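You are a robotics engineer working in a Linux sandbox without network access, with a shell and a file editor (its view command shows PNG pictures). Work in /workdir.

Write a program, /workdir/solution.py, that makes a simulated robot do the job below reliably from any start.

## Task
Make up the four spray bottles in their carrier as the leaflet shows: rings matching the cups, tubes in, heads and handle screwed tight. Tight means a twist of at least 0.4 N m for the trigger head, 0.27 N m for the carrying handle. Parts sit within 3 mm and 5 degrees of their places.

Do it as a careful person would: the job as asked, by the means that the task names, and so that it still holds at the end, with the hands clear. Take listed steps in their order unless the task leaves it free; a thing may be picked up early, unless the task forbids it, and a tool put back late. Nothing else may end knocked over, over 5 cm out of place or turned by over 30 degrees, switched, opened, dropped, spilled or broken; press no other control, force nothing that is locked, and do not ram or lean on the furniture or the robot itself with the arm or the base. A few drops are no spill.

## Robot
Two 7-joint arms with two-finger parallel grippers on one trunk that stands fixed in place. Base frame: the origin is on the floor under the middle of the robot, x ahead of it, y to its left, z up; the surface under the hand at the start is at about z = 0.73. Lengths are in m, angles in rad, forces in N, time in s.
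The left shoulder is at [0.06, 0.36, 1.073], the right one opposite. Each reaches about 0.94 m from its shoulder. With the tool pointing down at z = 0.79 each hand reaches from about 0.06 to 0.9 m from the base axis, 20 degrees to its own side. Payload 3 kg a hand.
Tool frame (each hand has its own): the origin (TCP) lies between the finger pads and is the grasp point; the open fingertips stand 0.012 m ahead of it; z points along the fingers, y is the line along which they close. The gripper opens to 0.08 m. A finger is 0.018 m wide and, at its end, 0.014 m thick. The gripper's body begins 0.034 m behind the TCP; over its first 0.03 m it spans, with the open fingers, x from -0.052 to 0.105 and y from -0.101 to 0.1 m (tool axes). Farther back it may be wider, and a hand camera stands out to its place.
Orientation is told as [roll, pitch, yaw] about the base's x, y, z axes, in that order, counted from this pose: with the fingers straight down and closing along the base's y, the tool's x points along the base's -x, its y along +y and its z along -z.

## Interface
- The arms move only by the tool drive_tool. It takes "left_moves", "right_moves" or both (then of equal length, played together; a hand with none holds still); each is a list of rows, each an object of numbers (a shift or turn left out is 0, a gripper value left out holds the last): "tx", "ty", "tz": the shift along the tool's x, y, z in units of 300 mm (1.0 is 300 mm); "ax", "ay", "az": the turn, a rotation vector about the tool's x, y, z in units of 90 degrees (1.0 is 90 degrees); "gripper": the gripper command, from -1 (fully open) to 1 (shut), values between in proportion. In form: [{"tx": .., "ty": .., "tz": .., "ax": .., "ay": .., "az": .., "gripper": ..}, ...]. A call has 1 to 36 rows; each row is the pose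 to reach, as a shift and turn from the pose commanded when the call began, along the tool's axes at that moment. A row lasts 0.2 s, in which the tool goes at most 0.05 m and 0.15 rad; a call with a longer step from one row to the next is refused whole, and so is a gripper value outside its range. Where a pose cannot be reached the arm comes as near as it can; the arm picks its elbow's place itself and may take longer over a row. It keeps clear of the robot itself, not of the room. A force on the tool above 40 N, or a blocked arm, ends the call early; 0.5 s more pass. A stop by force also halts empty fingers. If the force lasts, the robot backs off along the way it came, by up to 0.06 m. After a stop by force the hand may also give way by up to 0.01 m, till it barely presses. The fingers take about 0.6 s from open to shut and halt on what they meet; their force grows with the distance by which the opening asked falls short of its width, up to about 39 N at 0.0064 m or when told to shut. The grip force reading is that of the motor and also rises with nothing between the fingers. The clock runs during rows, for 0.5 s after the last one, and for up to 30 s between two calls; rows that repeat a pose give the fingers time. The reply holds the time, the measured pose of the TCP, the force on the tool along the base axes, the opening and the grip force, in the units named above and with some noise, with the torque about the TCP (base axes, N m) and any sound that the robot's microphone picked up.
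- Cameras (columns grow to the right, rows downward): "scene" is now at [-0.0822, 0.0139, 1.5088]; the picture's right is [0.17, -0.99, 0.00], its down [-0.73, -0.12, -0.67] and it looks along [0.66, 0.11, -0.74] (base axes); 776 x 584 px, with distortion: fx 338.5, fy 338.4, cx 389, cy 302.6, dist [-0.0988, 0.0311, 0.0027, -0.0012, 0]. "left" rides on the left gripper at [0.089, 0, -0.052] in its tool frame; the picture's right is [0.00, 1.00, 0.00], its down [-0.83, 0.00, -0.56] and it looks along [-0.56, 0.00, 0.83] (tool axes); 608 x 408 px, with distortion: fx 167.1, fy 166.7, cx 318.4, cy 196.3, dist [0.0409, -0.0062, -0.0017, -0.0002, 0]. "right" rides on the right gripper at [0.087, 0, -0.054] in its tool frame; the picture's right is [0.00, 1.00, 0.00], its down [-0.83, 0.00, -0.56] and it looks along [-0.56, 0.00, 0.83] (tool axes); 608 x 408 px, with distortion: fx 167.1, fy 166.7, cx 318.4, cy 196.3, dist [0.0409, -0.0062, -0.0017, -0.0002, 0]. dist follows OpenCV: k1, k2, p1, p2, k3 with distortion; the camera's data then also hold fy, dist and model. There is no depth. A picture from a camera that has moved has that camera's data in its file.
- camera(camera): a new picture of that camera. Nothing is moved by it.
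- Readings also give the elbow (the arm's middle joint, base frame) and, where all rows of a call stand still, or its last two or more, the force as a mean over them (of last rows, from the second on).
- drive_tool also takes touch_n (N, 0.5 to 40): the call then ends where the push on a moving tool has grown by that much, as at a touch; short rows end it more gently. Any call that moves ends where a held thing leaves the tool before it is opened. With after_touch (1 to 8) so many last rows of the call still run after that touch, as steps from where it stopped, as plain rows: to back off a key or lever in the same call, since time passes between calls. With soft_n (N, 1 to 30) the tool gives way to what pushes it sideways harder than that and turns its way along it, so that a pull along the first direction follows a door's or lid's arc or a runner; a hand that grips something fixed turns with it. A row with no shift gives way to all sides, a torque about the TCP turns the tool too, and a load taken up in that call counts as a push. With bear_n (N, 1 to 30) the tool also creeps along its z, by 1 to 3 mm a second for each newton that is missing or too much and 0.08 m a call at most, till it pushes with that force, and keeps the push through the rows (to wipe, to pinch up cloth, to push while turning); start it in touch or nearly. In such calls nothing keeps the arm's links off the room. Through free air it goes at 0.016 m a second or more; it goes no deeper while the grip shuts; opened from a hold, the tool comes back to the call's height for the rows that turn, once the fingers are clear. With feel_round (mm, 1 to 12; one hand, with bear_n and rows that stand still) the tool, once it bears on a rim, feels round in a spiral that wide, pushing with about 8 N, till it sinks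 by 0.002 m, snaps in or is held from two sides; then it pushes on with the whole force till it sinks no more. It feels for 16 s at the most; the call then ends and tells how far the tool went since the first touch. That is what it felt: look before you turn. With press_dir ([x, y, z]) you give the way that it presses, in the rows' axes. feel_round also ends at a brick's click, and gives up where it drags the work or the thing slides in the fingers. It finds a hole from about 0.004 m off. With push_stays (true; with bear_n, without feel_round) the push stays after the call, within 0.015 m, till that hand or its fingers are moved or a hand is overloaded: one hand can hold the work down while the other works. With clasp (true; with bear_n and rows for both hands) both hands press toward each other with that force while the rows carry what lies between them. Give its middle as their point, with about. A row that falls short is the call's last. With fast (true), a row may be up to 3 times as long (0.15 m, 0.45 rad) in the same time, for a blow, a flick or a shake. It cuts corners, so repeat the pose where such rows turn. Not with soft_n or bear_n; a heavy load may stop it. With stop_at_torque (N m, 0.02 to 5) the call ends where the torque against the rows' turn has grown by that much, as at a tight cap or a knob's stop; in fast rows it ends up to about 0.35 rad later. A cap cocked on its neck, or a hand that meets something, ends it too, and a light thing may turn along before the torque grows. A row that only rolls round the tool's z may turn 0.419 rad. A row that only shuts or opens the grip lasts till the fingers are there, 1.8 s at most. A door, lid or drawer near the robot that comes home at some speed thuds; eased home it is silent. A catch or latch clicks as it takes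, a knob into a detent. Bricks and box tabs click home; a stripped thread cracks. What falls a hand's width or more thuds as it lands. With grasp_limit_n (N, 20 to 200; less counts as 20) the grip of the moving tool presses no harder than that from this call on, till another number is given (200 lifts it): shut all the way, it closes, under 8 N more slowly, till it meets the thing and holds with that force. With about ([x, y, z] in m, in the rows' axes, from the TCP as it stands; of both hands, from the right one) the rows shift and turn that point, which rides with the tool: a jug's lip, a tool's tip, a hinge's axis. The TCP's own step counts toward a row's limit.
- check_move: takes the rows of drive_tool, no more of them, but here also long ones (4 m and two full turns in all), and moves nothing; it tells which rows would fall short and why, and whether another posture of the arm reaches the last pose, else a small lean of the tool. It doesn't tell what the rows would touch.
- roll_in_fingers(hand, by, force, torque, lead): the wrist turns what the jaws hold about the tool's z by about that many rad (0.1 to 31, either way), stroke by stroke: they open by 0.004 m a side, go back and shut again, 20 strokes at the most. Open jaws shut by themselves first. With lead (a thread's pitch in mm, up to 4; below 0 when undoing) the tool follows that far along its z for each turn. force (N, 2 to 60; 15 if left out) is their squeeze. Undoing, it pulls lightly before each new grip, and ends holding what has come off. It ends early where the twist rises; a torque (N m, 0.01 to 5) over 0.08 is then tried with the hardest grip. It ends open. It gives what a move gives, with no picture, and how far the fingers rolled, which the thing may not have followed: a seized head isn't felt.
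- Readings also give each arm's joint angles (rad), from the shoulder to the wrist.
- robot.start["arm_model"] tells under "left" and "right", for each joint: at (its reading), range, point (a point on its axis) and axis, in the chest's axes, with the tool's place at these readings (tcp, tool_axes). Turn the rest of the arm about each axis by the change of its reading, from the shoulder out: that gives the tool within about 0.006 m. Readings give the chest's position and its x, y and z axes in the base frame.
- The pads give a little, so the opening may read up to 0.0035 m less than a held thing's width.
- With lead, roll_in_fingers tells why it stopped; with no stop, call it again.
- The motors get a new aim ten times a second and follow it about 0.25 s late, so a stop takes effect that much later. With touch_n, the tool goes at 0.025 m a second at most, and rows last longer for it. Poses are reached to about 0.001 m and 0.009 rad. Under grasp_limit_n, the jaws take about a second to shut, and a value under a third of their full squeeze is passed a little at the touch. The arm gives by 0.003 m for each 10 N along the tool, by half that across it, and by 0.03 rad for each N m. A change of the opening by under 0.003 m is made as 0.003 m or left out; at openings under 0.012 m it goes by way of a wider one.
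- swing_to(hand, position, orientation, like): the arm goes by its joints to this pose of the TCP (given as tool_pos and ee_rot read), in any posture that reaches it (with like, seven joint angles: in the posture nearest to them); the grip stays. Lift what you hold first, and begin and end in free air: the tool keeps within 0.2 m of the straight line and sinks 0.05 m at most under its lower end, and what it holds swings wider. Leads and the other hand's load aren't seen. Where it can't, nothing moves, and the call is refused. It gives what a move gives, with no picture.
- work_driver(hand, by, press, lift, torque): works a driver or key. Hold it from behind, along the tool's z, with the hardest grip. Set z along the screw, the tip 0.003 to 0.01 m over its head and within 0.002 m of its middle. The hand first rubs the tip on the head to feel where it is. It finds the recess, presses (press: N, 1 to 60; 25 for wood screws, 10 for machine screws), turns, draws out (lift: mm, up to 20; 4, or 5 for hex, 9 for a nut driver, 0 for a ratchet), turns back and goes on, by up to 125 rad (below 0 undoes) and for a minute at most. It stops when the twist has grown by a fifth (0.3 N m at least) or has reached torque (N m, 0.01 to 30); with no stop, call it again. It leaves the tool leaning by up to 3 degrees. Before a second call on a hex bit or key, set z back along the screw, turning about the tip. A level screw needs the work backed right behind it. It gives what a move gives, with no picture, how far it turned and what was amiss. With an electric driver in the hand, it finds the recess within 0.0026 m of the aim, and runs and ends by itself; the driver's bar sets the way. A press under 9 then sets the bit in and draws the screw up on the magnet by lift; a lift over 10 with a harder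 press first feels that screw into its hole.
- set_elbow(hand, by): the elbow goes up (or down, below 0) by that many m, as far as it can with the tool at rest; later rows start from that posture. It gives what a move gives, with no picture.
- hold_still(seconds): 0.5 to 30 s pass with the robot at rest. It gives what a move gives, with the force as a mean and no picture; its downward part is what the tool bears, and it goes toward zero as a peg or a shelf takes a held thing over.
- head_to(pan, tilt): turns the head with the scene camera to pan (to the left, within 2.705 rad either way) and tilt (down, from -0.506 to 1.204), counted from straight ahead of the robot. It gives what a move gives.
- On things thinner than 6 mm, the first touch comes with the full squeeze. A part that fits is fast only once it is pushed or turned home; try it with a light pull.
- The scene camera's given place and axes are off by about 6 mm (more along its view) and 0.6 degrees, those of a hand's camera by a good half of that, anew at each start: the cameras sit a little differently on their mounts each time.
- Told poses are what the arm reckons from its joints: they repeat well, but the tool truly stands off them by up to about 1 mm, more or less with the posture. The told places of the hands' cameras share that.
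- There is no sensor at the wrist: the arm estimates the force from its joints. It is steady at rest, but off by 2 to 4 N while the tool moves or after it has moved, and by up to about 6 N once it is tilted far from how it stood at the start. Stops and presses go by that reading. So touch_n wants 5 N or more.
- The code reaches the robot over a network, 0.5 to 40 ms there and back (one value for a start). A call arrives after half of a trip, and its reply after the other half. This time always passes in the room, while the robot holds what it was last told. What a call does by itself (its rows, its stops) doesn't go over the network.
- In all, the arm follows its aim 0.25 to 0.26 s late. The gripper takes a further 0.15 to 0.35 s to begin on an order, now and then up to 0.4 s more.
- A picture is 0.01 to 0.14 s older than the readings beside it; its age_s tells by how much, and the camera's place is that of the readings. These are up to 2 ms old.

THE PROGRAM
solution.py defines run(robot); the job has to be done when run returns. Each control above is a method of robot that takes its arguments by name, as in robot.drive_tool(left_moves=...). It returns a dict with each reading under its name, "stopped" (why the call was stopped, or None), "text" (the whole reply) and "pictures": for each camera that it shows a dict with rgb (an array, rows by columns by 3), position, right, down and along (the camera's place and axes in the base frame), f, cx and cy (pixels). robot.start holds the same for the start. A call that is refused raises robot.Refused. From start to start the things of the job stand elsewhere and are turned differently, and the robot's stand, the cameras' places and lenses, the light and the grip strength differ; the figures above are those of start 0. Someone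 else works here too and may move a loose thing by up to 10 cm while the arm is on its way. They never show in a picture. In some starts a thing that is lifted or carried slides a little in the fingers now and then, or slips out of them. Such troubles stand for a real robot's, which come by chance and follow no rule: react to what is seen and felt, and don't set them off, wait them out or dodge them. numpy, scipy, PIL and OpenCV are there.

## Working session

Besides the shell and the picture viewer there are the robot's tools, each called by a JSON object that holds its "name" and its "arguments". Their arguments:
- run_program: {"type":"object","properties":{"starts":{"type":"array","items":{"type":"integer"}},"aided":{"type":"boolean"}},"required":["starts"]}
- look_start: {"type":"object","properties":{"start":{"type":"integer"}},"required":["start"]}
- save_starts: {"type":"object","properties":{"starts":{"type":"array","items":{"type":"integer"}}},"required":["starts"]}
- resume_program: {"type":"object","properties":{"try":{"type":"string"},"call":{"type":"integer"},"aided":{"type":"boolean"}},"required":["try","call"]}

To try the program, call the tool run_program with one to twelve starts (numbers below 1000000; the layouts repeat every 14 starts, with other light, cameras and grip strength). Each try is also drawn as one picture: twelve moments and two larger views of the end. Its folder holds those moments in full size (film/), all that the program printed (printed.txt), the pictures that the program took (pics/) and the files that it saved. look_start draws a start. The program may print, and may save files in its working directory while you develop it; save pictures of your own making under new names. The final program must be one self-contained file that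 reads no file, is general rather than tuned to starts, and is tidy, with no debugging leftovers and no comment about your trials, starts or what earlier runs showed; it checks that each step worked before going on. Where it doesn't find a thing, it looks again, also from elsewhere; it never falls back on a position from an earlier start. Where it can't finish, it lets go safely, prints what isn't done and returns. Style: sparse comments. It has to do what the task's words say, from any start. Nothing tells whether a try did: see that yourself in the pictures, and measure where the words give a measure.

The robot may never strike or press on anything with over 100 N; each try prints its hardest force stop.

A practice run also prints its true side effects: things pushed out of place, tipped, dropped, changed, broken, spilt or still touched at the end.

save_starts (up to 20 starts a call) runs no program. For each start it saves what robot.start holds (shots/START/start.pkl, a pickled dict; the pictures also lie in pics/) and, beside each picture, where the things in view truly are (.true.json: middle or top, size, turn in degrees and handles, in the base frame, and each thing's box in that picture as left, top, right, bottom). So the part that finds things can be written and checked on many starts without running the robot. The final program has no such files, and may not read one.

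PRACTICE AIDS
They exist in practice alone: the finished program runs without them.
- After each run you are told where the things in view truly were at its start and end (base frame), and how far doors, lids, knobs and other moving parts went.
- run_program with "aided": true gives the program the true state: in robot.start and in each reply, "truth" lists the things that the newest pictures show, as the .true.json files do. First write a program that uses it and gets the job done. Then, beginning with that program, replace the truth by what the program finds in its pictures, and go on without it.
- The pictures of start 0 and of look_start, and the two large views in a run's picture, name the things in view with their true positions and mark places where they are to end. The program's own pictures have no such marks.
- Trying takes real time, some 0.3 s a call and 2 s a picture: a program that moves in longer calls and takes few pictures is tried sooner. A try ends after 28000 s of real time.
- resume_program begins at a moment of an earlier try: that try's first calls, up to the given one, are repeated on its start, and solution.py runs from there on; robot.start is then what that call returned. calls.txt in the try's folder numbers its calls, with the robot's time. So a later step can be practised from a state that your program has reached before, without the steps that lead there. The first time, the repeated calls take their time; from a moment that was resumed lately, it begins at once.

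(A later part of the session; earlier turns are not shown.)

```bash
cd /workdir/dev; cat p5_world.py
```

```text
class Part:
    def __init__(self, kind, pose, state='loose'):
        self.kind, self.pose, self.state = kind, pose, state

    @property
    def middle(self):
        return self.pose(self.kind.middle)

    @property
    def upright(self):
        return self.pose.z[2] > 0.7

    @property
    def thing(self):
        return self.pose, self.kind.solids


def within(points, bounds, margin=0.0):
    return np.all([(points[..., i] > lo - margin) & (points[..., i] < hi + margin) for i, (lo, hi) in enumerate(bounds)], 0)


def grid(xs, ys, z):
    return np.stack(np.meshgrid(xs, ys, [z], indexing='ij'), -1)[:, :, 0]


class World:
    """What stands where."""

    def __init__(self, station, colours):
        self.station, self.colours, self.leaflet, self.parts = station, colours, [], []

    def cups(self, station=None):
        return [((station or self.station) * Pose(place), CUP[colour]) for place, colour in zip(CUP_PLACES, self.colours)]

    def things(self, but=()):
        fixed = [(self.station, FIXTURE)] + self.cups() + self.leaflet
        return fixed + [part.thing for part in self.parts if part not in but]

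    def under(self, part):
        """What the part is fitted to."""
        near = [thing for thing in self.cups() + [other.thing for other in self.parts if other is not part]
                if norm(flat(thing[0].p - part.pose.p)) < .01]
        return near + [(self.station, TRAY + STUD)]

    def ground(self, points, margin=0.0):
        return self.station.p[2] - BOARD_THICKNESS * ~within(self.station.inv()(points), BOARD, margin)

    def cast(self, view):
        """The camera's colour cast, told from the board's wood."""
        points = grid(np.arange(-.2, .11, .01), np.arange(-.42, .42, .01), 0).reshape(-1, 3)
        points = self.station(points[abs(points[:, :2]).max(1) > .12])
        c = np.log(sample(view.rgb, view.project(points[view.shows(points)])).clip(1, 255))
        return np.exp(np.median(c - c[:, 1:2], 0) + np.median(c[:, 1])) / [156, 130, 95]

    def prepare(self, view):
        """Tells the view where it sees the bare board or desk, against which a clear bottle shows."""
        d, back = view.directions(), self.station.inv()
        eye, local = back(view.pose.p), d @ np.float32(back.R.T)
        on_board, on_desk = (within(eye + local * ((z - eye[2]) / np.minimum(local[..., 2:], -1e-3)), bounds, margin)
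                             for z, bounds, margin in ((0, BOARD, -.002), (-BOARD_THICKNESS, DESK, -.004)))
        blocked = hidden(view.pose.p, view.pose.p + unit(d[::4, ::4].reshape(-1, 3)), view.blockers)
        blocked = cv2.resize(blocked.reshape(d[::4, ::4].shape[:2]).astype(np.uint8), d.shape[1::-1])
        view.free = cv2.dilate(blocked, np.ones((7, 7))) == 0
        view.ground, view.tint = on_desk & view.free, np.where(on_board, .47, .27).astype(np.float32)
        view.maps.pop('clear', None)
        return view


def find_carrier(view):
    """The carrier's rough place and the colours of its cups, or None."""
    places = grid(np.arange(.3, 1.0, .006), np.arange(-.4, .4, .006), BOARD_Z).reshape(-1, 1, 3)
    best = (0.0,)
    for yaw in np.arange(-40, 41, 10) * DEG:
        rims = [view.project(places + (circle(.03, CUP_HEIGHT, 10) + place) @ rot(Z * yaw).T) for place in CUP_PLACES]
        fits = np.sqrt(np.clip([[sample(view.share(c), uv).mean(1) for c in COLOURS] for uv in rims], 0, 1))
        for order in permutations(range(4)):
            score = fits[range(4), order].mean(0)
            i = score.argmax()
            if score[i] > best[0]:
                best = score[i], Pose(places[i, 0], rot(Z * yaw)), [COLOURS[k] for k in order]
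    return World(*best[1:]) if best[0] > .75 else None


def cup_sights(view, cups):
    return [(view, *cup, [other for other in cups if other is not cup]) for cup in cups]


def calibrate_scene(world, view):
    def sights(x):
        view.mount = x
        return cup_sights(view, world.cups()) + [(view, world.station, BOARD_TOP, [])]

    sigma = [.006, .006, .012, .01, .01, .01]
    x = fit(np.zeros(6), sigma, lambda x: sights(x)[:4], (10, 6, 3, 2))[0]
    view.mount = fit(x, sigma, sights, (5, 3, 2, 1.5), np.zeros(6))[0]
    return view.mount


def calibrate_hand(world, views, tool, gap):
    """The camera's mount and the carrier's place, from the cups in several views and the finger pads in the first."""
    def station(x):
        return world.station.turned(Z * x[3]).shifted(x[:3])

    def sights(x, board=()):
        for view in views + [bare]:
            view.mount = x[4:]
        cups = world.cups(station(x))
        return ([s for view in views for s in cup_sights(view, cups)] + [(bare, tool, finger_pads, [])]
                + [(view, station(x), board, cups + [(station(x), FIXTURE)]) for view in views if board])

    bare, finger_pads = copy(views[0]), pads(gap)
    bare.blockers = ()
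    sigma = [.012, .012, .001, .05, .004, .004, .008, .008, .008, .008]
    x = fit(np.zeros(10), sigma, sights, (14, 10, 7, 5, 3, 2))[0]
    x, agreement, _ = fit(x, sigma, lambda x: sights(x, BOARD_TOP), (3, 2, 1.5), np.zeros(10))
    sights(x)
    return x[4:], station(x), agreement


def find_leaflet(world, views):
    def place(x):
        return world.station * Pose([x[0], x[1], -BOARD_THICKNESS], rot(Z * x[2]) @ rot(Y * x[3]))

    def frame(inset):
        y, z = .21 - inset, .302 - inset
        corners = vec([0, y, inset], [0, y, z], [0, -y, z], [0, -y, inset], [0, y, inset])
        return np.vstack([np.linspace(a, b, 12) for a, b in zip(corners, corners[1:])])

    places = grid(np.arange(.1, .35, .006), np.arange(-.3, .3, .006), 0).reshape(-1, 1, 3)
    light, best = np.log(cv2.GaussianBlur(views[0].rgb[..., 1], (0, 0), .6) + 4), (-1.0,)
    for yaw in np.arange(-27, 28, 3) * DEG:
        inside, outside = (sample(light, views[0].project(places @ world.station.R.T + place([0, 0, yaw, 26 * DEG])(frame(m))))
                           for m in (.004, -.008))
        score = np.clip(inside - outside, -.3, .3).mean(1)
        best = max(best, (score.max(), *places[score.argmax(), 0, :2], yaw))
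    if best[0] < .12:
        return []
    x = fit([*best[1:], 26 * DEG], [.01, .01, .03, .05], lambda x: [(v, place(x), LEAFLET, []) for v in views], (6, 4, 3, 2))[0]
    return [(place(x), LEAFLET), (place(x * [1, 1, 1, 0]), LEAFLET_FOOT)]


def probes(kind, rest):
    """Points in and beside a resting part, each with the colour to test there and a weight."""
    found, around = [], circle(1, 0, 8)
    for s in kind.solids:
        if s.bore:
            inner = circle((s.bore[0] + s.verts[:, 0].max()) / 2, s.middle[2], 10)
        else:
            inner = s.spread(max(.008, s.radius / 2.5))
            inner = s.middle + (inner - s.middle) * np.maximum(.6, 1 - .005 / np.linalg.norm(inner - s.middle, axis=1))[:, None]
            inner = inner[np.linspace(0, len(inner) - 1, min(len(inner), 8 + int(200 * s.radius))).astype(int)]
        corners = rest(s.verts)
        outer = corners[np.argmax(corners @ around.T + 1e-6 * corners[:, 2:], 0)] + .009 * around
        outer = outer[np.min([o.distance(rest.inv()(outer)) for o in kind.solids], 0) > .005]
        weight = s.radius ** 1.5 / sum(o.radius ** 1.5 for o in kind.solids)
        found += [(p, s.colour, weight / len(inner)) for p in rest(inner)] + [(p, s.colour, -.05 * weight) for p in outer]
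    return found


class Search:
    """Finds parts that rest on the desk, from several views at once."""
    STEP, PAD, PROBES = .003, 45, {}

    def __init__(self, world, views, near=None, radius=.15):
        self.world, self.views = world, views
        corners = world.station(box((-.26, .36), (-.6, .63), [0])) if near is None else near + radius * vec(-X - Y, X + Y)
        lo, hi = corners.min(0) - self.PAD * self.STEP, corners.max(0) + self.PAD * self.STEP
        self.cells = grid(np.arange(lo[0], hi[0], self.STEP), np.arange(lo[1], hi[1], self.STEP), 0)
        self.cells[..., 2] = world.ground(self.cells)
        self.pixels, self.evidence, self.layers = {}, {}, {}
        self.covers, self.taken = [{} for _ in views], []
        for thing in world.things():
            self.cover(*thing)

    def cover(self, pose, solids):
        """Marks what a known thing hides and explains."""
        for view, masks in zip(self.views, self.covers):
            for s in solids:
                view.paint(masks.setdefault(s.colour or 'any', np.zeros(view.rgb.shape[:2], np.uint8)), pose, s, 1)
        for s in solids:
            corners = pose(s.middle + .85 * (s.verts - s.middle))
            cells = ((corners - self.cells[0, 0])[:, 1::-1] / self.STEP).round().astype(np.int32)
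            if s.colour != 'any':
                self.taken.append((cv2.convexHull(cells), corners[:, 2].min() - BOARD_Z, corners[:, 2].max() - BOARD_Z))
        self.evidence, self.layers = {}, {}

    def witness(self, colour):
        """For each view, the log likelihood of the colour times its weight, and the weight."""
        if colour not in self.evidence:
            self.evidence[colour] = []
            for view, masks in zip(self.views, self.covers):
                share, covered = view.share(colour), np.any(list(masks.values()), 0)
                if colour == 'clear':
                    weight = np.float32(view.ground & ~covered)
                else:
                    alike = (colour, 'any') + (('clear',) if colour in ('white', 'dark') else ())
                    explained = np.any([m for c, m in masks.items() if c in alike], 0)
                    telling = view.free if colour in COLOURS else view.ground
                    weight = np.float32(telling * np.where(covered, share * ~explained, 1))
                self.evidence[colour].append(np.dstack([np.log(share + .3) * weight, weight]))
        return self.evidence[colour]

    def layer(self, colour, height):
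        if height not in self.pixels:
            points = self.cells + Z * height
            self.pixels[height] = [np.where(((points - v.pose.p) @ v.pose.z > .02)[..., None], v.project(points), -9).astype(np.float32)
                                   for v in self.views]
        if (colour, height) not in self.layers:
            total = sum(cv2.remap(e, uv, None, cv2.INTER_LINEAR) for e, uv in zip(self.witness(colour), self.pixels[height]))
            self.layers[colour, height] = np.exp((total[..., 0] - .2) / (total[..., 1] + .3)) - .3
            for outline, low, high in self.taken:
                if low < height < high:
                    cv2.fillConvexPoly(self.layers[colour, height], outline, -.3)
        return self.layers[colour, height]

    def candidates(self, kind):
        """The best place for each way to rest, best first."""
        if kind not in self.PROBES:
            self.PROBES[kind] = [probes(kind, rest) for rest in kind.rests]
        pad, found = self.PAD, []
        places = self.cells[pad:-pad, pad:-pad]
        rows, columns = places.shape[:2]
        for rest, marks in zip(kind.rests, self.PROBES[kind]):
            score = np.zeros((rows, columns), np.float32)
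            for p, colour, weight in marks:
                i, j = pad + np.round(p[:2] / self.STEP).astype(int)
                step = .006 if p[2] < .03 else .012
                layer = self.layer(colour, round(step * round(p[2] / step), 3))
                score = cv2.scaleAdd(layer[i:i + rows, j:j + columns], weight, score)
            at = np.unravel_index(score.argmax(), score.shape)
            found.append((float(score[at]), rest.shifted(places[at])))
        return sorted(found, key=lambda f: -f[0])

    def best(self, kind):
        """The likeliest part of that kind, and how sure it is."""
        tried, found = [], []
        for score, pose in self.candidates(kind):
            if len(tried) < 4 and all(norm(pose.p - p.p) > .03 or norm(rotvec(pose.R @ p.R.T)) > .7 for p in tried):
                tried.append(pose)
                part = Part(kind, pose)
                part.pose, agreement = refine(self.world, part, self.views)
                found.append((score * (agreement + .3), part, score, agreement))
        return max(found, key=lambda f: f[0])


def refine(world, part, views, shift=.006, reaches=(6, 4, 3, 2, 1.5)):
    """A resting part's pose fitted to the views, and the share of its outline that agrees."""
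    stands = part.upright and part.kind not in RINGS.values()
    uneven = np.ptp(world.ground(part.pose(part.kind.skin[::5]) + box((-.006, .006), (-.006, .006), [0])[:, None])) > 0
    tilt = .01 if stands else .03 if part.kind is BOTTLE else .25 if uneven else .1
    others = [(pose, [s for s in solids if s.colour != 'clear']) for pose, solids in world.things([part])
              if norm((pose.p - part.middle)[:2]) < .3 or pose is world.station]

    def pose(x):
        return part.pose.turned(x[3:], part.middle).shifted(x[:3])

    x, agreement, _ = fit(np.zeros(6), [shift, shift, .004 if uneven else .001, tilt, tilt, .15],
                          lambda x: [(view, pose(x), part.kind.solids, others) for view in views], reaches)
    return pose(x), agreement
```

```bash
cd /workdir/dev; cat p6_plan.py
```

```text
def pieces(gap, kind=None, hold=None):
    """What moves with the tool: each solid with its pose in the tool, its margin, and whether it may touch the work."""
    found = [(s, None, .004, False) for s in PALM] + [(s, None, .008, False) for s in WRIST]
    found += [(s, None, .002, True) for s in fingers(round(gap, 3))]
    return found + [(s, hold, .002, True) for s in (kind.solids if kind else [])]


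class Room:
    """All that a hand may run into; work are the solids that its fingers and its load may touch."""
    FAR = .03

    def __init__(self, world, work=(), but=(), extra=()):
        def points(things):
            return np.vstack([np.zeros((0, 3))] + [pose(s.skin) for pose, solids in things for s in solids])

        def is_work(pose, solid):
            return any(solid in solids and norm(pose.p - p.p) < 1e-9 for p, solids in work)

        rest = points([(pose, [s for s in solids if not is_work(pose, s)]) for pose, solids in world.things(but) + list(extra)])
        self.world, self.points = world, np.vstack([rest, points(work)])
        self.foreign, self.tree = np.arange(len(self.points)) < len(rest), cKDTree(self.points)

    def clearance(self, pose, body, chain=None, q=None, enough=-1.0):
        """The least room left beyond the margins, up to FAR; ends early once that is under enough."""
        least, wall = self.FAR, self.world.station.inv()
        if q is not None:
            middles, radii = chain.balls(q)
            room = np.minimum(self.tree.query(middles, distance_upper_bound=.15)[0], middles[:, 2] - BOARD_Z)
            least = min(least, (np.minimum(room, wall(middles)[:, 1] - DESK[1][0]) - radii).min() - .008)
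        near = (self.points - pose.p) @ pose.R
        inside = np.einsum('ij,ij->i', near, near) < .34 ** 2
        near, foreign = near[inside], self.foreign[inside]
        for solid, place, margin, touches in body:
            if least < enough:
                break
            corners = (pose * place if place else pose)(solid.verts)
            if corners[:, 2].min() < BOARD_Z + .04 and not place:
                least = min(least, (corners[:, 2] - self.world.ground(corners, .003)).min() - (.001 if touches else margin))
            least = min(least, wall(corners)[:, 1].min() - DESK[1][0] - .015)
            points = place.inv()(near) if place else near
            reach = max(least, 0) + margin
            close = np.all((points > solid.low - reach) & (points < solid.high + reach), 1) & (foreign | (not touches))
            if close.any():
                least = min(least, solid.distance(points[close]).min() - margin)
        return least


def backed(pose, by):
    return pose.shifted(-pose.z * by)


def tilt(pose):
    return angle(pose.z, -Z)


def room_along(hand, room, stops, q):
    """The least clearance at the (pose, body) stops, which lie near posture q; negative if one is out of reach."""
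    qs, ok = hand.chain.solve([pose for pose, _ in stops], q, 8)
    if not ok.all() or np.isinf(hand.chain.strain(qs)).any():
        return -1.0
    least = room.FAR
    for (pose, body), q in zip(stops, qs):
        least = min(least, room.clearance(pose, body, hand.chain, q, 0.0))
        if least < 0:
            break
    return least


def cheapest(hand, room, poses, costs, stops, limit=np.inf, count=1, wary=.004):
    """The best of the poses as (cost, index, posture); stops(i) is what must be clear for each."""
    usable = [i for i, pose in enumerate(poses) if costs[i] < limit and pose.z[2] < .1
              and norm(pose.p - .207 * pose.z - hand.chain.shoulder) < .8]
    if not usable:
        return []
    qs, strain = hand.chain.postures([poses[i] for i in usable])
    found, total = [], strain + np.asarray(costs)[usable]
    for k in np.argsort(total):
        if total[k] >= (found[count - 1][0] if len(found) >= count else limit):
            break
        least = room_along(hand, room, stops(usable[k]), qs[k])
        if least >= 0:
            found.append((total[k] + .6 * np.exp(-least / wary), usable[k], qs[k]))
            found.sort(key=lambda f: f[0])
    return found[:count]


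def route(hand, room, body, start, goal):
    """Poses from one (pose, posture) to another, lifted over what is in the way, and the clearance at each; or None."""
    (a, qa), (b, qb), chain = start, goal, hand.chain
    n = int(max(norm(b.p - a.p) / .02, abs(qb - qa).max() / .12)) + 2
    share = np.linspace(0, 1, n + 1)[:, None]
    qs, ps = qa + share * (qb - qa), a.p + share * (b.p - a.p)
    Rs = chain.forward(qs)[1]
    Rs[0], Rs[-1] = a.R, b.R
    ends = [(end, min(room.clearance(end, body), .02)) for end in (a, b)]

    def wanted(pose):
        return min([.02] + [c - .001 + .25 * norm(pose.p - end.p) for end, c in ends])

    def clear(pose):
        return room.clearance(pose, body, enough=wanted(pose)) >= wanted(pose)

    z = ps[:, 2].copy()
    for i in range(1, n):
        while not clear(Pose(level(ps[i], z[i]), Rs[i])):
            z[i] += .012
            if z[i] > 1.3:
                return None
    lifted = np.where(z > ps[:, 2], z, 0)
    z = np.maximum(z, np.max([lifted, np.roll(lifted, 1), np.roll(lifted, -1)], 0))
    z = np.maximum(z, np.minimum(np.maximum.accumulate(z), np.maximum.accumulate(z[::-1])[::-1]))
    corners = [(a, qa)] + [(Pose(level(p, h), R), q) for p, h, R, q in zip(ps, z, Rs, qs)] + [(b, qb)]
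    path, seeds = [a], [qa]
    for (p0, _), (p1, q) in zip(corners, corners[1:]):
        steps = int(np.ceil(max(norm(p1.p - p0.p) / .025, abs(p1.R - p0.R).max() / .3) - 1e-6))
        path += [p0.toward(p1, (k + 1) / steps) for k in range(steps)]
        seeds += [q] * steps
    qs, ok = chain.solve(path, np.array(seeds))
    if not ok[1:].all() or np.isinf(chain.strain(qs[1:])).any() or abs(np.diff(qs, axis=0)).max() > .7:
        return None
    rooms = [room.clearance(pose, body, chain, q) for pose, q in zip(path, qs)]
    if all(c >= min(wanted(pose) - .002, .002) for pose, c in zip(path[1:], rooms[1:])):
        return path, rooms


def routes(hand, room, body, start, goal, vias=()):
    """The direct route, then some by way of other places."""
    yield route(hand, room, body, start, goal)
    (a, qa), (b, qb) = start, goal
    nearer = [p + reach * unit(flat(hand.chain.shoulder - p)) + Z * up
              for reach, up in ((.1, .05), (.2, .12)) for p in ((a.p + b.p) / 2, a.p, b.p)]
    for p in list(vias) + nearer + [vec(.42, .3 * hand.sign, 1.15)]:
        for share in (1, .5, 0):
            seed = qa + share * (qb - qa)
            via = Pose(p, hand.chain.forward(seed[None])[1][0])
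            q, ok = hand.chain.solve([via], seed, 20)
            if ok[0] and room.clearance(via, body, hand.chain, q[0]) > .008:
                first = route(hand, room, body, start, (via, q[0]))
                second = first and route(hand, room, body, (via, q[0]), goal)
                yield second and (first[0] + second[0][1:], first[1] + second[1][1:])


def arm_things(hand, pose, q, gap):
    """One arm, as something for the other to keep clear of."""
    return [(pose, PALM + WRIST + fingers(round(gap, 3)))] + [(Pose(c), ball(r + .01)) for c, r in zip(*hand.chain.balls(q))]


STAND_OFF, LOOK_BACK = .06, .03
LIFTS = {TUBE: .075, HANDLE: .05}


class Seat:
    """Where a part is to go, how far above that it enters, and what it touches there. A round seat takes it at any turn."""

    def __init__(self, pose, entry, work=(), round_=True):
        self.pose, self.entry, self.work, self.round, self.hover = pose, entry, list(work), round_, entry + .012

    def stops(self, tool, kind, hold, opening):
        empty, laden, above = pieces(opening), pieces(opening, kind, hold), tool.shifted(Z * self.hover)
        return [(tool, laden), (above, laden), (backed(above, LOOK_BACK), laden), (backed(tool, .03), empty), (backed(tool, STAND_OFF), empty)]


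class Pick:
    def __init__(self, cost, hand, part, grip, variant, q):
        self.cost, self.hand, self.part, self.grip, self.variant, self.q = cost, hand, part, grip, variant, q

    @property
    def tool(self):
        return self.part.pose * self.variant


def lift_of(part):
    return LIFTS.get(part.kind, .03) if part.upright else .03


def approach(pose, grip, lift):
    body = pieces(grip.opening)
    return [(p, body) for p in (pose, backed(pose, grip.stand_off / 2), backed(pose, grip.stand_off), pose.shifted(Z * lift))]


def plan_picks(hand, part, grip, room, limit=np.inf, count=1, lift=None):
    poses, lift = [part.pose * variant for variant in grip.variants], lift_of(part) if lift is None else lift
    costs = [grip.cost + tilt(pose) if tilt(pose) < 1.0 or part.upright else np.inf for pose in poses]
    return [Pick(cost, hand, part, grip, grip.variants[i], q)
            for cost, i, q in cheapest(hand, room, poses, costs, lambda i: approach(poses[i], grip, lift), limit, count)]


def plan_place(hand, kind, hold, opening, seat, room, limit=np.inf):
    """The best tool pose for putting a held part on the seat, as (cost, pose, posture)."""
    poses = [(seat.pose * hold.inv()).turned(Z * yaw, seat.pose.p) for yaw in np.arange(0, 360 if seat.round else 1, 15) * DEG]
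    costs = [.6 * tilt(pose) for pose in poses]
    if kind is HANDLE:
        around = [part.thing for part in room.world.parts if part.kind is not HANDLE]
        costs = [cost + hidden(pose(LENS.p), seat.pose(circle(.012, 0, 8)), around).mean() for cost, pose in zip(costs, poses)]
    found = cheapest(hand, room, poses, costs, lambda i: seat.stops(poses[i], kind, hold, opening), limit)
    return found and (found[0][0], poses[found[0][1]], found[0][2])


def plan_transfer(world, hands, parts, seat, barred=()):
    """The easiest pick from which one of the parts can go straight to the seat, or None."""
    best, limit, places = None, np.inf, {}
    there = Room(world, seat.work, but=parts if len(parts) == 1 else ())
    rooms = [Room(world, [part.thing]) for part in parts]
    for grip in sorted(GRIPS[parts[0].kind], key=lambda g: g.cost + abs(g.lean) * DEG):
        least = .6 * tilt(seat.pose * grip.pose)
        for hand in hands:
            for part, here in zip(parts, rooms):
                if grip.cost + least >= limit or (part, hand, grip) in barred or not places.get((hand, grip), True):
                    continue
                for pick in plan_picks(hand, part, grip, here, limit - least):
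                    if (hand, grip) not in places:
                        places[hand, grip] = plan_place(hand, part.kind, grip.pose.inv(), grip.opening, seat, there, limit)
                    if places[hand, grip] and pick.cost + places[hand, grip][0] < limit:
                        best, limit = pick, pick.cost + places[hand, grip][0]
    return best


def free_spots(world, room):
    """Places on the board, far apart, with the most room around them first."""
    spots = world.station(grid(np.arange(-.15, .06, .02), np.arange(-.34, .35, .02), 0).reshape(-1, 3))
    standing = room.points[room.points[:, 2] > BOARD_Z + .002]
    low, high = (cKDTree(standing[standing[:, 2] > BOARD_Z + z, :2]).query(spots[:, :2])[0] for z in (0, .04))
    found = []
    for i in np.argsort(-np.minimum(low, .09) - .5 * np.minimum(high, .15) + .1 * np.maximum(0, .42 - spots[:, 0])):
        if all(norm(spots[i] - spot) > .07 for spot in found):
            found.append(spots[i])
    return found[:6]


def plan_shift(world, hands, part, seat, barred=()):
    """A pick, and a place to lay the part from where it can go to the seat, or None."""
    kind, here = part.kind, Room(world, [part.thing])
    room, there = Room(world, but=[part]), Room(world, seat.work, but=[part])
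    picks = sorted((pick for hand in hands for grip in GRIPS[kind] + MAKESHIFT.get(kind, []) if (part, hand, grip) not in barred
                    for pick in plan_picks(hand, part, grip, here)), key=lambda pick: pick.cost)[:8]
    fitting = {hand: [grip for grip in GRIPS[kind] if picks and grip.cost == 0
                      and plan_place(hand, kind, grip.pose.inv(), grip.opening, seat, there)] for hand in hands}
    for spot in free_spots(world, room):
        rests, onward = [rest.shifted(spot) for rest in kind.rests if rest.z[2] < .7 or kind not in (HEAD, TUBE, HANDLE)], {}
        for hand in hands:
            options = [(rest, grip, rest * variant) for rest in rests for grip in fitting[hand] for variant in grip.variants[::2]
                       if (rest.R @ variant.z)[2] < -.94]
            poses = [pose for _, _, pose in options]
            for cost, i, _ in cheapest(hand, room, poses, list(map(tilt, poses)), lambda i: approach(poses[i], options[i][1], .03), count=14):
                onward[options[i][0]] = min(cost, onward.get(options[i][0], np.inf))
        plans = []
        for pick in picks:
            options = [(Seat(rest, .01, round_=False), cost, variant) for rest, cost in onward.items() for variant in pick.grip.variants]
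            poses = [place.pose * variant for place, _, variant in options]
            costs = [pick.cost + cost + tilt(pose) for (_, cost, _), pose in zip(options, poses)]
            for cost, i, _ in cheapest(pick.hand, room, poses, costs, lambda i: options[i][0].stops(
                    poses[i], kind, options[i][2].inv(), pick.grip.opening), min([np.inf] + [plan[0] for plan in plans])):
                plans.append((cost, pick, Seat(poses[i] * pick.variant.inv(), .01, round_=False)))
        if plans:
            return min(plans, key=lambda plan: plan[0])[1:]


SWEEP = 10 * DEG


def sweep(hand, room, tool, q, body, axis):
    """The postures, by whole steps of turn about the upright through axis, to which the tool can go from here."""
    found = {0: q}
    for way in (1, -1):
        for step in range(way, 34 * way, way):
            pose = tool.turned(Z * step * SWEEP, axis)
            q, ok = hand.chain.solve([pose], found[step - way], 6)
            if not ok[0] or hand.chain.strain(q[0]) > 1.8 or room.clearance(pose, body, hand.chain, q[0], 0) < 0:
                break
            found[step] = q[0]
    return found


def plan_turns(world, hand, part, grips, barred=()):
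    """The picks by which a standing part can be turned, each with its sweep."""
    here, around, found = Room(world, [part.thing]), Room(world, world.under(part), but=[part]), []
    for grip in sorted(grips, key=lambda g: tilt(g.pose)):
        if tilt(grip.pose) > .01 and any(len(steps) > 22 for _, steps in found):
            break
        for pick in [] if (part, hand, grip) in barred else plan_picks(hand, part, grip, here, lift=0):
            found.append((pick, sweep(hand, around, pick.tool, pick.q, pieces(grip.opening, part.kind, grip.pose.inv()), part.pose.p)))
    return found


TWIST = 25 * DEG


def plan_tightening(world, hands, bottle, head):
    """Yields ways to tighten a head: a pick that steadies the bottle, and one on the head as it then has to stand."""
    bottle.pose = Pose(bottle.pose.p, world.station.R)
    room, side = Room(world, [bottle.thing], but=[head]), np.sign(world.station.inv()(head.pose.p)[1])
    holders = [pick for hand in hands for grip in STEADYING for pick in plan_picks(hand, bottle, grip, room, lift=0)]
    stands = [Part(HEAD, Pose(head.pose.p, R)) for R in all_round(UPRIGHT, 36)]
    skins = np.array([stand.pose(HEAD.skin[::4]) for stand in stands])
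    for holder in sorted(holders, key=lambda pick: pick.cost - .4 * pick.hand.sign * (side - pick.tool.z[1])):
        other, = (hand for hand in hands if hand is not holder.hand)
        back = backed(holder.tool, holder.grip.stand_off)
        way_in = [holder.tool] + [back.shifted(Z * up) for up in np.arange(0, .13, .02)]
        gaps = np.min([solid.distance(pose.inv()(skins.reshape(-1, 3))).reshape(len(stands), -1).min(1)
                       for pose in way_in for solid in PALM + fingers(holder.grip.opening)], 0)
        free = [stand for i, stand in enumerate(stands) if gaps[np.arange(i - 3, i + 1)].min() > .005]
        beside, found = Room(world, world.under(head), [head], arm_things(holder.hand, holder.tool, holder.q, .053)), []
        for grip in sorted(FLATS, key=lambda g: abs(g.lean)):
            poses, laden = [stand.pose * grip.pose for stand in free], pieces(grip.opening, HEAD, grip.pose.inv())
            for cost, i, q in cheapest(other, beside, poses, [.5 * tilt(grip.pose)] * len(poses), lambda i: [
                    (poses[i].turned(-Z * TWIST, head.pose.p), laden)] + approach(poses[i], grip, 0),
                    min([np.inf] + [pick.cost for pick in found]), wary=.012):
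                found.append(Pick(cost, other, free[i], grip, grip.pose, q))
        if found:
            yield holder, found[-1]
```

```bash
cd /workdir/dev; for f in rec.py mk.sh dv.py show.py v1.py v4.py e2.py base.py w5.py; do echo "=== $f"; cat $f; done; cat things.txt | head -50; ls ../runs
```

```text
=== rec.py


import pickle
SHOTS=[]
_picture=Link.picture
def _rec(self,camera):
    r=self.robot.camera(camera=camera); pic=dict(r['pictures'][camera]); rd=self.reading
    pic.update(cam=camera,truth=r.get('truth'),tag=TAG[0],t=rd['t'],reading={k:v for k,v in rd.items() if k not in('pictures','arm_model','text','truth')})
    if camera!='scene':
        pic['pose']=(np.array(rd[camera+'_tool_pos']),Rotation.from_euler('xyz',rd[camera+'_ee_rot']).as_matrix()@DOWN); pic['gap']=rd[camera+'_finger_gap']
    pickle.dump(pic,open('shots.pkl','ab')); SHOTS.append(pic)
    return pic
TAG=['']
Link.picture=_rec
np.set_printoptions(precision=4,suppress=True,linewidth=200)
=== mk.sh
#!/bin/bash
cd /workdir/dev; cat p[0-9]*_*.py rec.py "$@" > ../solution.py
=== dv.py
import os
os.environ['OMP_NUM_THREADS']='1'; os.environ['OPENBLAS_NUM_THREADS']='1'
import glob,pickle,json,time,sys
for f in sorted(glob.glob('/workdir/dev/p[0-9]*_*.py')): exec(compile(open(f).read(),f,'exec'))
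np.set_printoptions(precision=4,suppress=True,linewidth=200)
CAR={0:(.65,.05),1:(.65,.05),2:(.6,.05),6:(.6,.05),3:(.75,-.05),4:(.65,0),5:(.7,0),7:(.55,.05),8:(.5,0),9:(.6,-.1),12:(.6,-.1),10:(.65,-.05),11:(.65,-.05),13:(.75,0)}
def load(run):
    f=open(glob.glob(f'/workdir/runs/{run}*')[0]+'/shots.pkl','rb'); out=[]
    while True:
        try: x=pickle.load(f)
        except EOFError: return out
        out+=x if isinstance(x,list) else [x]
def overlay(v,uv,sc=4,pad=12,flip=False,size=None,text=None):
    if not isinstance(uv,list): uv=[uv]
    a=np.vstack(uv)
    b=[max(0,int(a[:,0].min())-pad),max(0,int(a[:,1].min())-pad),min(int(v.size[0]),int(a[:,0].max())+pad),min(int(v.size[1]),int(a[:,1].max())+pad)] if len(a) else [0,0,608,408]
    if b[2]-b[0]<5 or b[3]-b[1]<5: b=[0,0,608,408]
    if size: sc=size/max(b[2]-b[0],b[3]-b[1])
    im=cv2.resize(np.clip(v.rgb[b[1]:b[3],b[0]:b[2],::-1]*1.25,0,255).astype(np.uint8),None,fx=sc,fy=sc,interpolation=cv2.INTER_CUBIC)
    cols=[(0,255,255),(255,0,255),(255,255,0),(0,0,255)]
    for i,u in enumerate(uv):
        for q in np.clip((u-b[:2]+0.5)*sc-0.5,-999,9999): cv2.circle(im,(int(round(q[0]*16)),int(round(q[1]*16))),14,cols[i%4],-1,cv2.LINE_AA,4)
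    im=im[::-1,::-1].copy() if flip else im
    if text: cv2.putText(im,text,(3,14),0,0.45,(0,255,255),1,cv2.LINE_AA)
    return im
def tile(ims,cols,name='/workdir/dev/a.png'):
    H=max(i.shape[0] for i in ims); W=max(i.shape[1] for i in ims)
    ims=[cv2.copyMakeBorder(i,0,H-i.shape[0],0,W-i.shape[1],0) for i in ims]
    while len(ims)%cols: ims.append(ims[0]*0)
    cv2.imwrite(name,np.vstack([np.hstack(ims[i:i+cols]) for i in range(0,len(ims),cols)]))
def fit_shape(x,sigma,sights,reaches,verbose=True):
    """like fit, but solids may depend on x: residual by nearest outline point"""
    x=np.array(x,float); sigma=np.array(sigma,float); mean=x.copy()
    for reach in reaches:
        marks=[]
        for view,pose,solids,others in sights(x):
            P,uv,n,col=contour(view,pose,solids,others); off,ok=find_edges(view,uv,n,col,reach)
            P=P[ok]
            # bind each point to the closest hull edge of its solid, or to a bore circle
            binds=[]
            best=np.full(len(P),1e9); B=np.zeros((len(P),4))
            for k,s in enumerate(solids):
                a=s.verts[s.edges[:,2]]; d=s.verts[s.edges[:,3]]-a
                t=np.clip(np.einsum('pej,ej->pe',P[:,None]-a,d)/np.sum(d*d,1),0,1); dist=np.linalg.norm(a+t[...,None]*d-P[:,None],axis=2); j=dist.argmin(1) if len(P) else np.zeros(0,int); r=np.arange(len(P)); m=dist[r,j]<best
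                best[m]=dist[r,j][m]; B[m]=np.c_[np.full(len(P),k),s.edges[j,2],s.edges[j,3],t[r,j]][m]
                if s.bore:
                    for w in (1,2):
                        dd=np.hypot(np.hypot(P[:,0],P[:,1])-s.bore[0],P[:,2]-s.bore[w]); m=dd<best; best[m]=dd[m]; B[m]=np.c_[np.full(len(P),k),np.full(len(P),-w),np.zeros(len(P)),np.arctan2(P[:,1],P[:,0])][m]
            marks.append((B,n[ok],(uv+off[:,None]*n)[ok]))
        def misses(y,split=False):
            out=[]
            for (view,pose,solids,_),(B,n,e) in zip(sights(y),marks):
                P=np.zeros((len(B),3))
                for k,s in enumerate(solids):
                    m=(B[:,0]==k)&(B[:,1]>=0); b=B[m]; P[m]=s.verts[b[:,1].astype(int)]*(1-b[:,3:])+s.verts[b[:,2].astype(int)]*b[:,3:]
                    for w in (1,2):
                        m=(B[:,0]==k)&(B[:,1]==-w)
                        if m.any(): P[m]=np.c_[s.bore[0]*np.cos(B[m,3]),s.bore[0]*np.sin(B[m,3]),np.full(m.sum(),s.bore[w])]
                out.append(np.sum((view.project(pose(P))-e)*n,1))
            return out if split else np.concatenate(out)
        r=misses(x); J=np.stack([(misses(x+1e-3*sigma*e)-r)/1e-3 for e in np.eye(len(x))],1); step=np.zeros(len(x))
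        for scale in np.geomspace(reach,max(.4,reach/4),5):
            w=1/(1+((r+J@step)/scale)**2)/(4*max(.4,reach/4)**2); H=J.T@(J*w[:,None])+np.eye(len(x)); step=-np.linalg.solve(H,J.T@(w*r)+(x-mean)/sigma)
        x=x+step*sigma; r=misses(x)
        if verbose: print(reach,len(r),'med',round(np.median(abs(r)),3),'in',round(np.mean(abs(r)<.8),2))
    sights(x)
    return x,sigma*np.sqrt(np.diag(np.linalg.inv(H))),misses(x,True),marks
=== show.py
import pickle,cv2,numpy as np,sys
# show.py run idx,idx,... [cols] [scale] [flip]
run=sys.argv[1]
import glob
d=glob.glob(f'runs/{run}*')[0]
f=open(d+'/shots.pkl','rb'); sh=[]
while True:
    try: x=pickle.load(f)
    except EOFError: break
    sh+=x if isinstance(x,list) else [x]
idx=range(len(sh)) if sys.argv[2]=='all' else [int(i) for i in sys.argv[2].split(',')]
cols=int(sys.argv[3]) if len(sys.argv)>3 else 2
sc=float(sys.argv[4]) if len(sys.argv)>4 else 1
flip=len(sys.argv)>5 and sys.argv[5]=='1'
crop=[int(v) for v in sys.argv[6].split(',')] if len(sys.argv)>6 else None
ims=[]
for i in idx:
    im=np.ascontiguousarray(sh[i]['rgb'][:,:,::-1])
    if crop: im=im[crop[1]:crop[3],crop[0]:crop[2]]
    if flip and sh[i]['cam']!='scene': im=im[::-1,::-1]
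    im=cv2.resize(im,None,fx=sc,fy=sc,interpolation=cv2.INTER_CUBIC)
    cv2.putText(im,f"{i} {sh[i].get('tag','')}",(5,18),0,0.55,(0,255,255),1,cv2.LINE_AA); ims.append(im)
H=max(i.shape[0] for i in ims); W=max(i.shape[1] for i in ims)
ims=[cv2.copyMakeBorder(i,0,H-i.shape[0],0,W-i.shape[1],0) for i in ims]
while len(ims)%cols: ims.append(ims[0]*0)
cv2.imwrite('dev/a.png',np.vstack([np.hstack(ims[i:i+cols]) for i in range(0,len(ims),cols)]))
=== v1.py
from dv import *
RUNS=['018_start0','018_start2','018_start3']+['019_start%d'%i for i in (19,20,22,24,26,27)]
def view(s,mount=np.zeros(6),cast=np.ones(3)):
    bl=[] if s['cam']=='scene' else [(Pose(*s['pose']),[block((-.03,.024),(-.11,.11),(-.13,-.032))]+fingers(s['gap'],.0008))]
    return View(s,mount,bl,cast)
def setup(run):
    sh=load(run); w=find_carrier(view(sh[0]))
    casts={c:w.cast(view(sh[i])) for c,i in (('scene',0),('right',1),('left',6))}; M={}; S=[]
    for side,idx in (('right',(1,2,3)),('left',(6,7,8))):
        M[side],st,ag=calibrate_hand(w,[view(sh[i],cast=casts[side]) for i in idx],Pose(*sh[idx[0]]['pose']),sh[idx[0]]['gap']); S.append(st); w.station=st
    w.station=S[0].toward(S[1],.5); w.station.p[2]=BOARD_Z
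    M['scene']=calibrate_scene(w,view(sh[0],cast=casts['scene']))
    V=[w.prepare(view(s,M[s['cam']],casts[s['cam']])) for s in sh]
    w.leaflet=find_leaflet(w,V[:11]); T={}
    for s in sh:
        for x in s['truth']: T[tuple(x['centre'])]=x
    return sh,w,V,list(T.values())
if __name__=='__main__':
    t=time.time(); sh,w,V,T=setup(sys.argv[1]); print(w.colours,w.station.p,time.time()-t)
    ims=[]
    for i in (0,9,10):
        v=V[i]; g=lambda m:(np.clip(m,0,1)*255).astype(np.uint8)
        im=[np.clip(v.rgb[...,::-1],0,255).astype(np.uint8),np.dstack([g(v.share('clear')*v.ground),g(v.share('white')),g(v.share('dark'))]),np.dstack([g(v.share('blue')+v.share('black')/2),g(v.share('green')+v.share('yellow')+v.share('black')/2),g(v.share('red')+v.share('yellow')+v.share('black')/2)])]
        ims+=[m[40:400,90:698] if i==0 else m[::-1,::-1] for m in im]
    tile(ims,3)
=== v4.py
from v1 import *
W={}
for run in RUNS:
    sh,w,V,T=setup(run); use=[V[i] for i in (0,1,4,5,6,9,10)]
    w.parts=[Part(k,w.station*Pose(p),'home') for k,p in HOMES]; S=Search(w,use)
    for kind,n in [(HEAD,4)]+[(k,1) for k in RINGS.values()]+[(BOTTLE,4)]:
        for i in range(n):
            p=S.best(kind)[1]; w.parts.append(p); S.cover(p.pose,kind.solids)
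    print(run,w.station.p,round(bearing(w.station.R[:,0]),4),[np.round(p.pose.R[2],2).tolist() for p in w.parts if p.kind is HEAD])
    W[int(run.split('start')[1])%14]=((w.station.p,w.station.R),[(p.p,p.R) for p,_ in w.leaflet],[(p.kind.name,p.pose.p,p.pose.R,p.state) for p in w.parts])
pickle.dump(W,open('worlds.pkl','wb'))
=== e2.py
def run(robot):
    import time
    link=Link(robot); L,R=Hand(link,'left'),Hand(link,'right')
    T={}
    for x in robot.start['truth']: T[tuple(x['centre'])]=x
    for h in (L,R):
        h.line(Pose(level(h.pose.p,1.15),DOWN),gap=.08); h.line(Pose([.3,.36*h.sign,1.22],DOWN))
    link.picture('scene')
    for x in SHOTS[-1]['truth']: T[tuple(x['centre'])]=x
    tubes=np.array([x['centre'] for x in T.values() if 'tube' in x['name']])
    c=vec(tubes[:,0].mean()-.0913,tubes[:,1].mean()+.28,0)
    def view(h,eye,yaw,pitch,tag):
        Rt=rot(Z*yaw*DEG)@rot(Y*pitch*DEG)@DOWN; P=Pose(eye-Rt@LENS.p,Rt)
        h.line(P); TAG[0]=tag; h.look()
        if h.off(P)>.003: print('short',tag,h.off(P))
    for h in (R,L):
        h.line(Pose(c+[-.05,0,1.1],DOWN))
        view(h,c+[-.08,0,.99],0,0,'cal'); view(h,c+[-.03,-.08,1.0],70,0,'cal'); view(h,c+[-.03,.08,1.0],-70,0,'cal')
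        h.line(Pose(c+[-.05,0,1.1],DOWN))
        if h is R:
            view(h,c+[-.14,-.28,1.05],0,15,'survey'); view(h,c+[0,-.28,1.02],0,0,'tubes')
        else:
            view(h,c+[-.14,.22,1.15],0,10,'survey'); view(h,c+[-.02,.42,1.15],0,10,'survey')
            for x in T.values():
                if 'bottle' in x['name'] and x['tilt']>45:
                    p=np.array(x['centre']); view(h,level(p,1.12)-[.1,0,0],0,0,'lying'); view(h,level(p,1.03)-[.06,0,0],0,0,'lying') if norm((p-c-[.05,.385,0])[:2])>.17 else 0
                    h.line(Pose(level(h.pose.p,1.1),DOWN))
        h.line(Pose(level(h.pose.p,1.15),DOWN)); h.line(Pose([.3,.36*h.sign,1.22],DOWN))
    TAG[0]='scene2'
    link.call('head_to',pan=.3,tilt=.85); link.picture('scene')
=== base.py
import pickle,time
exec(open('/workdir/dev/p1_geom.py').read()); exec(open('/workdir/dev/p2_view.py').read())
np.set_printoptions(precision=4,suppress=True,linewidth=200)
def Rz(a): return rot([0,0,a*DEG])
def Ry(a): return rot([0,a*DEG,0])
def Rx(a): return rot([a*DEG,0,0])
def G(gap): return float(np.clip(1-gap/0.04,-1,1))
class Bot:
    def __init__(s,robot):
        s.r=robot; s.last=robot.start; s.shots=[]
    def pose(s,h):
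        return Pose(s.last[h+'_tool_pos'], Rotation.from_euler('xyz',s.last[h+'_ee_rot']).as_matrix()@DOWN)
    def do(s,name,**k):
        s.last=getattr(s.r,name)(**k); return s.last
    def say(s,h,tag=''):
        l=s.last; P=s.pose(h)
        extra=[x for x in l['text'].split('\n') if not x.startswith(('t:','left_','right_','chest','head pan','left joints','right joints','stops so'))]
        print(tag,h[0],P.p,np.round(np.array(l[h+'_ee_rot'])/DEG,1),'F',l[h+'_ft_force'],'T',l[h+'_torque'],'gap',l[h+'_finger_gap'],l[h+'_grip_force'],*[e[:150] for e in extra])
    def rel(s,h,d=(0,0,0),w=(0,0,0),n=None,grip=None,step=0.04,astep=0.13,hold=0,tool=False,**k):
        R=s.pose(h).R
        d=np.array(d,float); w=np.array(w,float)
        if not tool: d=R.T@d; w=R.T@w
        n=n or max(1,int(np.ceil(max(norm(d)/step,norm(w)/astep))))
        rows=[]
        for i in range(1,min(n,36)+1):
            row=dict(zip(('tx','ty','tz','ax','ay','az'),[float(v) for v in np.r_[d*i/n/0.3,w*i/n/(np.pi/2)]]))
            if grip is not None: row['gripper']=G(grip)
            rows.append(row)
        rows+=[rows[-1]]*min(hold,36-len(rows))
        r=s.do('drive_tool',**{h+'_moves':rows},**k); r['_n']=n; return r
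    def move(s,h,p=None,R=None,fine=False,**k):
        T=s.pose(h); T=Pose(T.p if p is None else p,T.R if R is None else R)
        for it in range(6):
            P=s.pose(h); r=s.rel(h,T.p-P.p,rotvec(T.R@P.R.T),**k)
            P=s.pose(h); e=norm(T.p-P.p); ea=norm(rotvec(T.R@P.R.T))
            if r['stopped'] or (r['_n']<=36 and (not fine or it>=2 or (e<0.0005 and ea<0.005))): break
        if e>0.004 or ea>0.03 or r['stopped']: print('move',h,'err',P.p-T.p,round(ea,3),r['stopped'])
        return r
    def grip(s,h,gap,**k): return s.rel(h,grip=gap,**k)
    def shot(s,c,tag=''):
        r=s.r.camera(camera=c); pic=dict(r['pictures'][c]); pic['tag']=tag; pic['cam']=c; pic['truth']=r.get('truth')
        if c!='scene': P=s.pose(c); pic['pose']=(P.p,P.R); pic['gap']=s.last[c+'_finger_gap']
        s.shots.append(pic); s.save(); return pic
    def truth(s,name,near):
        t=[x for x in s.last.get('truth',[]) if name in x['name']]
        if t: x=min(t,key=lambda x:norm(np.array(x['centre'])-near)); print('   truth',x['name'],x['centre'],x['yaw'],x['tilt']); return x
    def save(s):
        pickle.dump(s.shots,open('shots.pkl','wb'))
=== w5.py
from dv import *
W=pickle.load(open('worlds.pkl','rb'))
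KINDS={k.name:k for k in [BOTTLE,TUBE,HEAD,HANDLE]+list(RINGS.values())}
class Rb: pass
def mk(n):
    rb=Rb(); rb.start=pickle.load(open(f'/workdir/shots/{n}/start.pkl','rb')); link=Link(rb)
    st,lf,ps=W[n]; w=World(Pose(*st),['blue','green','red','yellow'])
    w.leaflet=[(Pose(*lf[0]),LEAFLET),(Pose(*lf[1]),LEAFLET_FOOT)]
    w.parts=[Part(KINDS[k],Pose(p,R),s) for k,p,R,s in ps]
    return w,[Hand(link,'left'),Hand(link,'right')]
def th(p): return (p.pose,p.kind.solids)
if __name__=='__main__':
  for n in map(int,sys.argv[1].split(',')):
    w,hands=mk(n); print('== layout',n,w.station.p)
    def do(kind,pose,entry,i):
        seat=Seat(pose,entry,w.under(Part(kind,pose)))
        t=time.time(); parts=[p for p in w.parts if p.kind is kind and p.state!='done']
        pl=plan_transfer(w,hands,parts,seat)
        if pl is None:
            for part in parts:
                sh=plan_shift(w,hands,part,seat)
                if sh: break
            if sh:
                print('   shift',kind.name,part.middle.round(2),sh[0].hand.side,sh[0].grip.width,sh[0].grip.lean,'to',sh[1].pose(kind.middle).round(2),sh[1].pose.z.round(1),'%.1fs'%(time.time()-t)); part.pose=sh[1].pose
                pl=plan_transfer(w,hands,parts,seat)
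        if pl is None: print('  ',kind.name,i,'NO PLAN %.1fs'%(time.time()-t),[p.middle.round(2).tolist() for p in parts]); part=parts[0]; part.pose=pose
        else:
            part=pl.part; c,tool,q=plan_place(pl.hand,kind,pl.grip.pose.inv(),pl.grip.opening,seat,Room(w,seat.work,but=[part]))
            if kind in (HEAD,HANDLE): print('  ',kind.name,i,pl.hand.side,part.middle.round(2),'lean',pl.grip.lean,'w',pl.grip.width,pl.grip.cost,'cost %.2f %.2f %.1fs'%(pl.cost,c,time.time()-t))
            part.pose=tool*pl.grip.pose.inv()
        part.state='done'
        return part
    cups=w.cups(); B={}
    for i in (1,0,3,2): B[i]=do(BOTTLE,cups[i][0],CUP_HEIGHT,i)
    w.parts=[p for p in w.parts if p.kind not in list(RINGS.values())+[TUBE]]+[Part(k,c[0]*Pose(Z*z),'done') for c in cups for k,z in ((RINGS['red'],.1205),(TUBE,.012))]
    for i in (0,1,2,3):
        p=do(HEAD,cups[i][0]*Pose(Z*.144),.023,i); p.pose=p.pose.shifted(-Z*.006); t=time.time(); print('       yaw',round(bearing(p.pose.R[:,0])/DEG))
        import itertools; P=list(itertools.islice(plan_tightening(w,hands,B[i],p),2)); print('       plans',len(P),'%.1fs'%(time.time()-t))
        for a,b in P[:4]: print('          ',a.hand.side,a.grip.lean,a.grip.stand_off,round(bearing(-a.tool.z)/DEG),'%.1f'%a.cost,'| yaw',round(bearing(b.part.pose.R[:,0])/DEG),b.grip.lean,'%.1f'%b.cost)
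        p.pose=cups[i][0]*Pose(Z*.138,rot(Z*(90 if i%2==0 else -90)*DEG))
--- 0
   blue neck ring [0.501, 0.149, 0.747] [0.042, 0.042, 0.013] -127.0 0 {}
   clear bottle [0.422, 0.209, 0.816] [0.054, 0.054, 0.15] 177.0 0 {}
   clear bottle [0.498, 0.268, 0.816] [0.054, 0.054, 0.15] 179.0 0 {}
   clear bottle [0.71, 0.24, 0.816] [0.054, 0.054, 0.15] -90.0 0 {}
   clear bottle [0.869, 0.319, 0.756] [0.054, 0.054, 0.15] -97.0 90 {}
   dip tube [0.729, -0.252, 0.818] [0.023, 0.023, 0.154] -90.0 1 {}
   dip tube [0.73, -0.308, 0.818] [0.023, 0.023, 0.154] -90.0 0 {}
   dip tube [0.73, -0.197, 0.818] [0.023, 0.023, 0.154] -90.0 0 {}
   dip tube [0.731, -0.143, 0.818] [0.023, 0.023, 0.154] -90.0 1 {}
   green neck ring [0.612, 0.324, 0.747] [0.042, 0.042, 0.013] -129.0 0 {}
   red neck ring [0.423, 0.433, 0.747] [0.042, 0.042, 0.013] 9.0 0 {}
   trigger head [0.426, -0.205, 0.753] [0.079, 0.032, 0.06] 106.0 96 {}
   trigger head [0.44, -0.088, 0.754] [0.079, 0.032, 0.06] 53.0 99 {}
   trigger head [0.525, -0.088, 0.754] [0.079, 0.032, 0.06] 158.0 99 {}
   trigger head [0.539, -0.265, 0.754] [0.079, 0.032, 0.06] 69.0 99 {}
   yellow neck ring [0.449, 0.359, 0.747] [0.042, 0.042, 0.013] 85.0 0 {}
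--- 1
   blue neck ring [0.486, 0.301, 0.747] [0.042, 0.042, 0.013] 41.0 0 {}
   clear bottle [0.44, 0.414, 0.816] [0.054, 0.054, 0.15] 85.0 0 {}
   clear bottle [0.562, 0.35, 0.816] [0.054, 0.054, 0.15] -83.0 0 {}
   clear bottle [0.723, 0.197, 0.816] [0.054, 0.054, 0.15] 59.0 0 {}
   clear bottle [0.739, 0.379, 0.816] [0.054, 0.054, 0.15] -169.0 0 {}
   dip tube [0.729, -0.251, 0.818] [0.023, 0.023, 0.154] -90.0 1 {}
   dip tube [0.73, -0.307, 0.818] [0.023, 0.023, 0.154] -90.0 0 {}
   dip tube [0.73, -0.197, 0.818] [0.023, 0.023, 0.154] -90.0 0 {}
   dip tube [0.731, -0.143, 0.818] [0.023, 0.023, 0.154] -90.0 1 {}
   green neck ring [0.598, 0.233, 0.747] [0.042, 0.042, 0.013] 32.0 0 {}
   red neck ring [0.425, 0.107, 0.747] [0.042, 0.042, 0.013] -72.0 0 {}
   trigger head [0.498, -0.379, 0.75] [0.079, 0.032, 0.06] 72.0 97 {}
   trigger head [0.501, -0.055, 0.754] [0.079, 0.032, 0.06] -7.0 99 {}
   trigger head [0.513, -0.122, 0.754] [0.079, 0.032, 0.06] -7.0 99 {}
   trigger head [0.612, -0.097, 0.754] [0.079, 0.032, 0.06] -79.0 99 {}
   yellow neck ring [0.547, 0.458, 0.747] [0.042, 0.042, 0.013] 74.0 0 {}
--- 2
   blue neck ring [0.49, 0.492, 0.745] [0.042, 0.042, 0.013] -96.0 26 {}
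   clear bottle [0.483, 0.228, 0.816] [0.054, 0.054, 0.15] -105.0 0 {}
   clear bottle [0.583, 0.333, 0.816] [0.054, 0.054, 0.15] -54.0 0 {}
   clear bottle [0.641, 0.21, 0.816] [0.054, 0.054, 0.15] -105.0 0 {}
   clear bottle [0.829, 0.426, 0.757] [0.054, 0.054, 0.15] -84.0 90 {}
   dip tube [0.679, -0.252, 0.818] [0.023, 0.023, 0.154] -90.0 1 {}
   dip tube [0.68, -0.308, 0.818] [0.023, 0.023, 0.154] -90.0 0 {}
   dip tube [0.68, -0.197, 0.818] [0.023, 0.023, 0.154] -90.0 0 {}
   dip tube [0.681, -0.143, 0.818] [0.023, 0.023, 0.154] -90.0 1 {}
   green neck ring [0.359, 0.404, 0.744] [0.042, 0.042, 0.013] 5.0 22 {}
   red neck ring [0.415, 0.514, 0.736] [0.042, 0.042, 0.013] 67.0 0 {}
   trigger head [0.455, 0.035, 0.754] [0.079, 0.032, 0.06] -3.0 92 {}
   trigger head [0.489, -0.262, 0.754] [0.079, 0.032, 0.06] 112.0 99 {}
   trigger head [0.539, -0.398, 0.746] [0.079, 0.032, 0.06] -66.0 97 {}
   trigger head [0.547, -0.099, 0.754] [0.079, 0.032, 0.06] -36.0 99 {}
002_start1
003_start1
004_start1
005_start1
006_start1
007_start1
008_start1
009_start1
010_start1
011_start1
012_start1
013_start1
014_start1
015_start1
016_start1
017_start1
018_start0
018_start2
018_start3
019_start19
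019_start20
019_start22
019_start24
019_start26
019_start27
```

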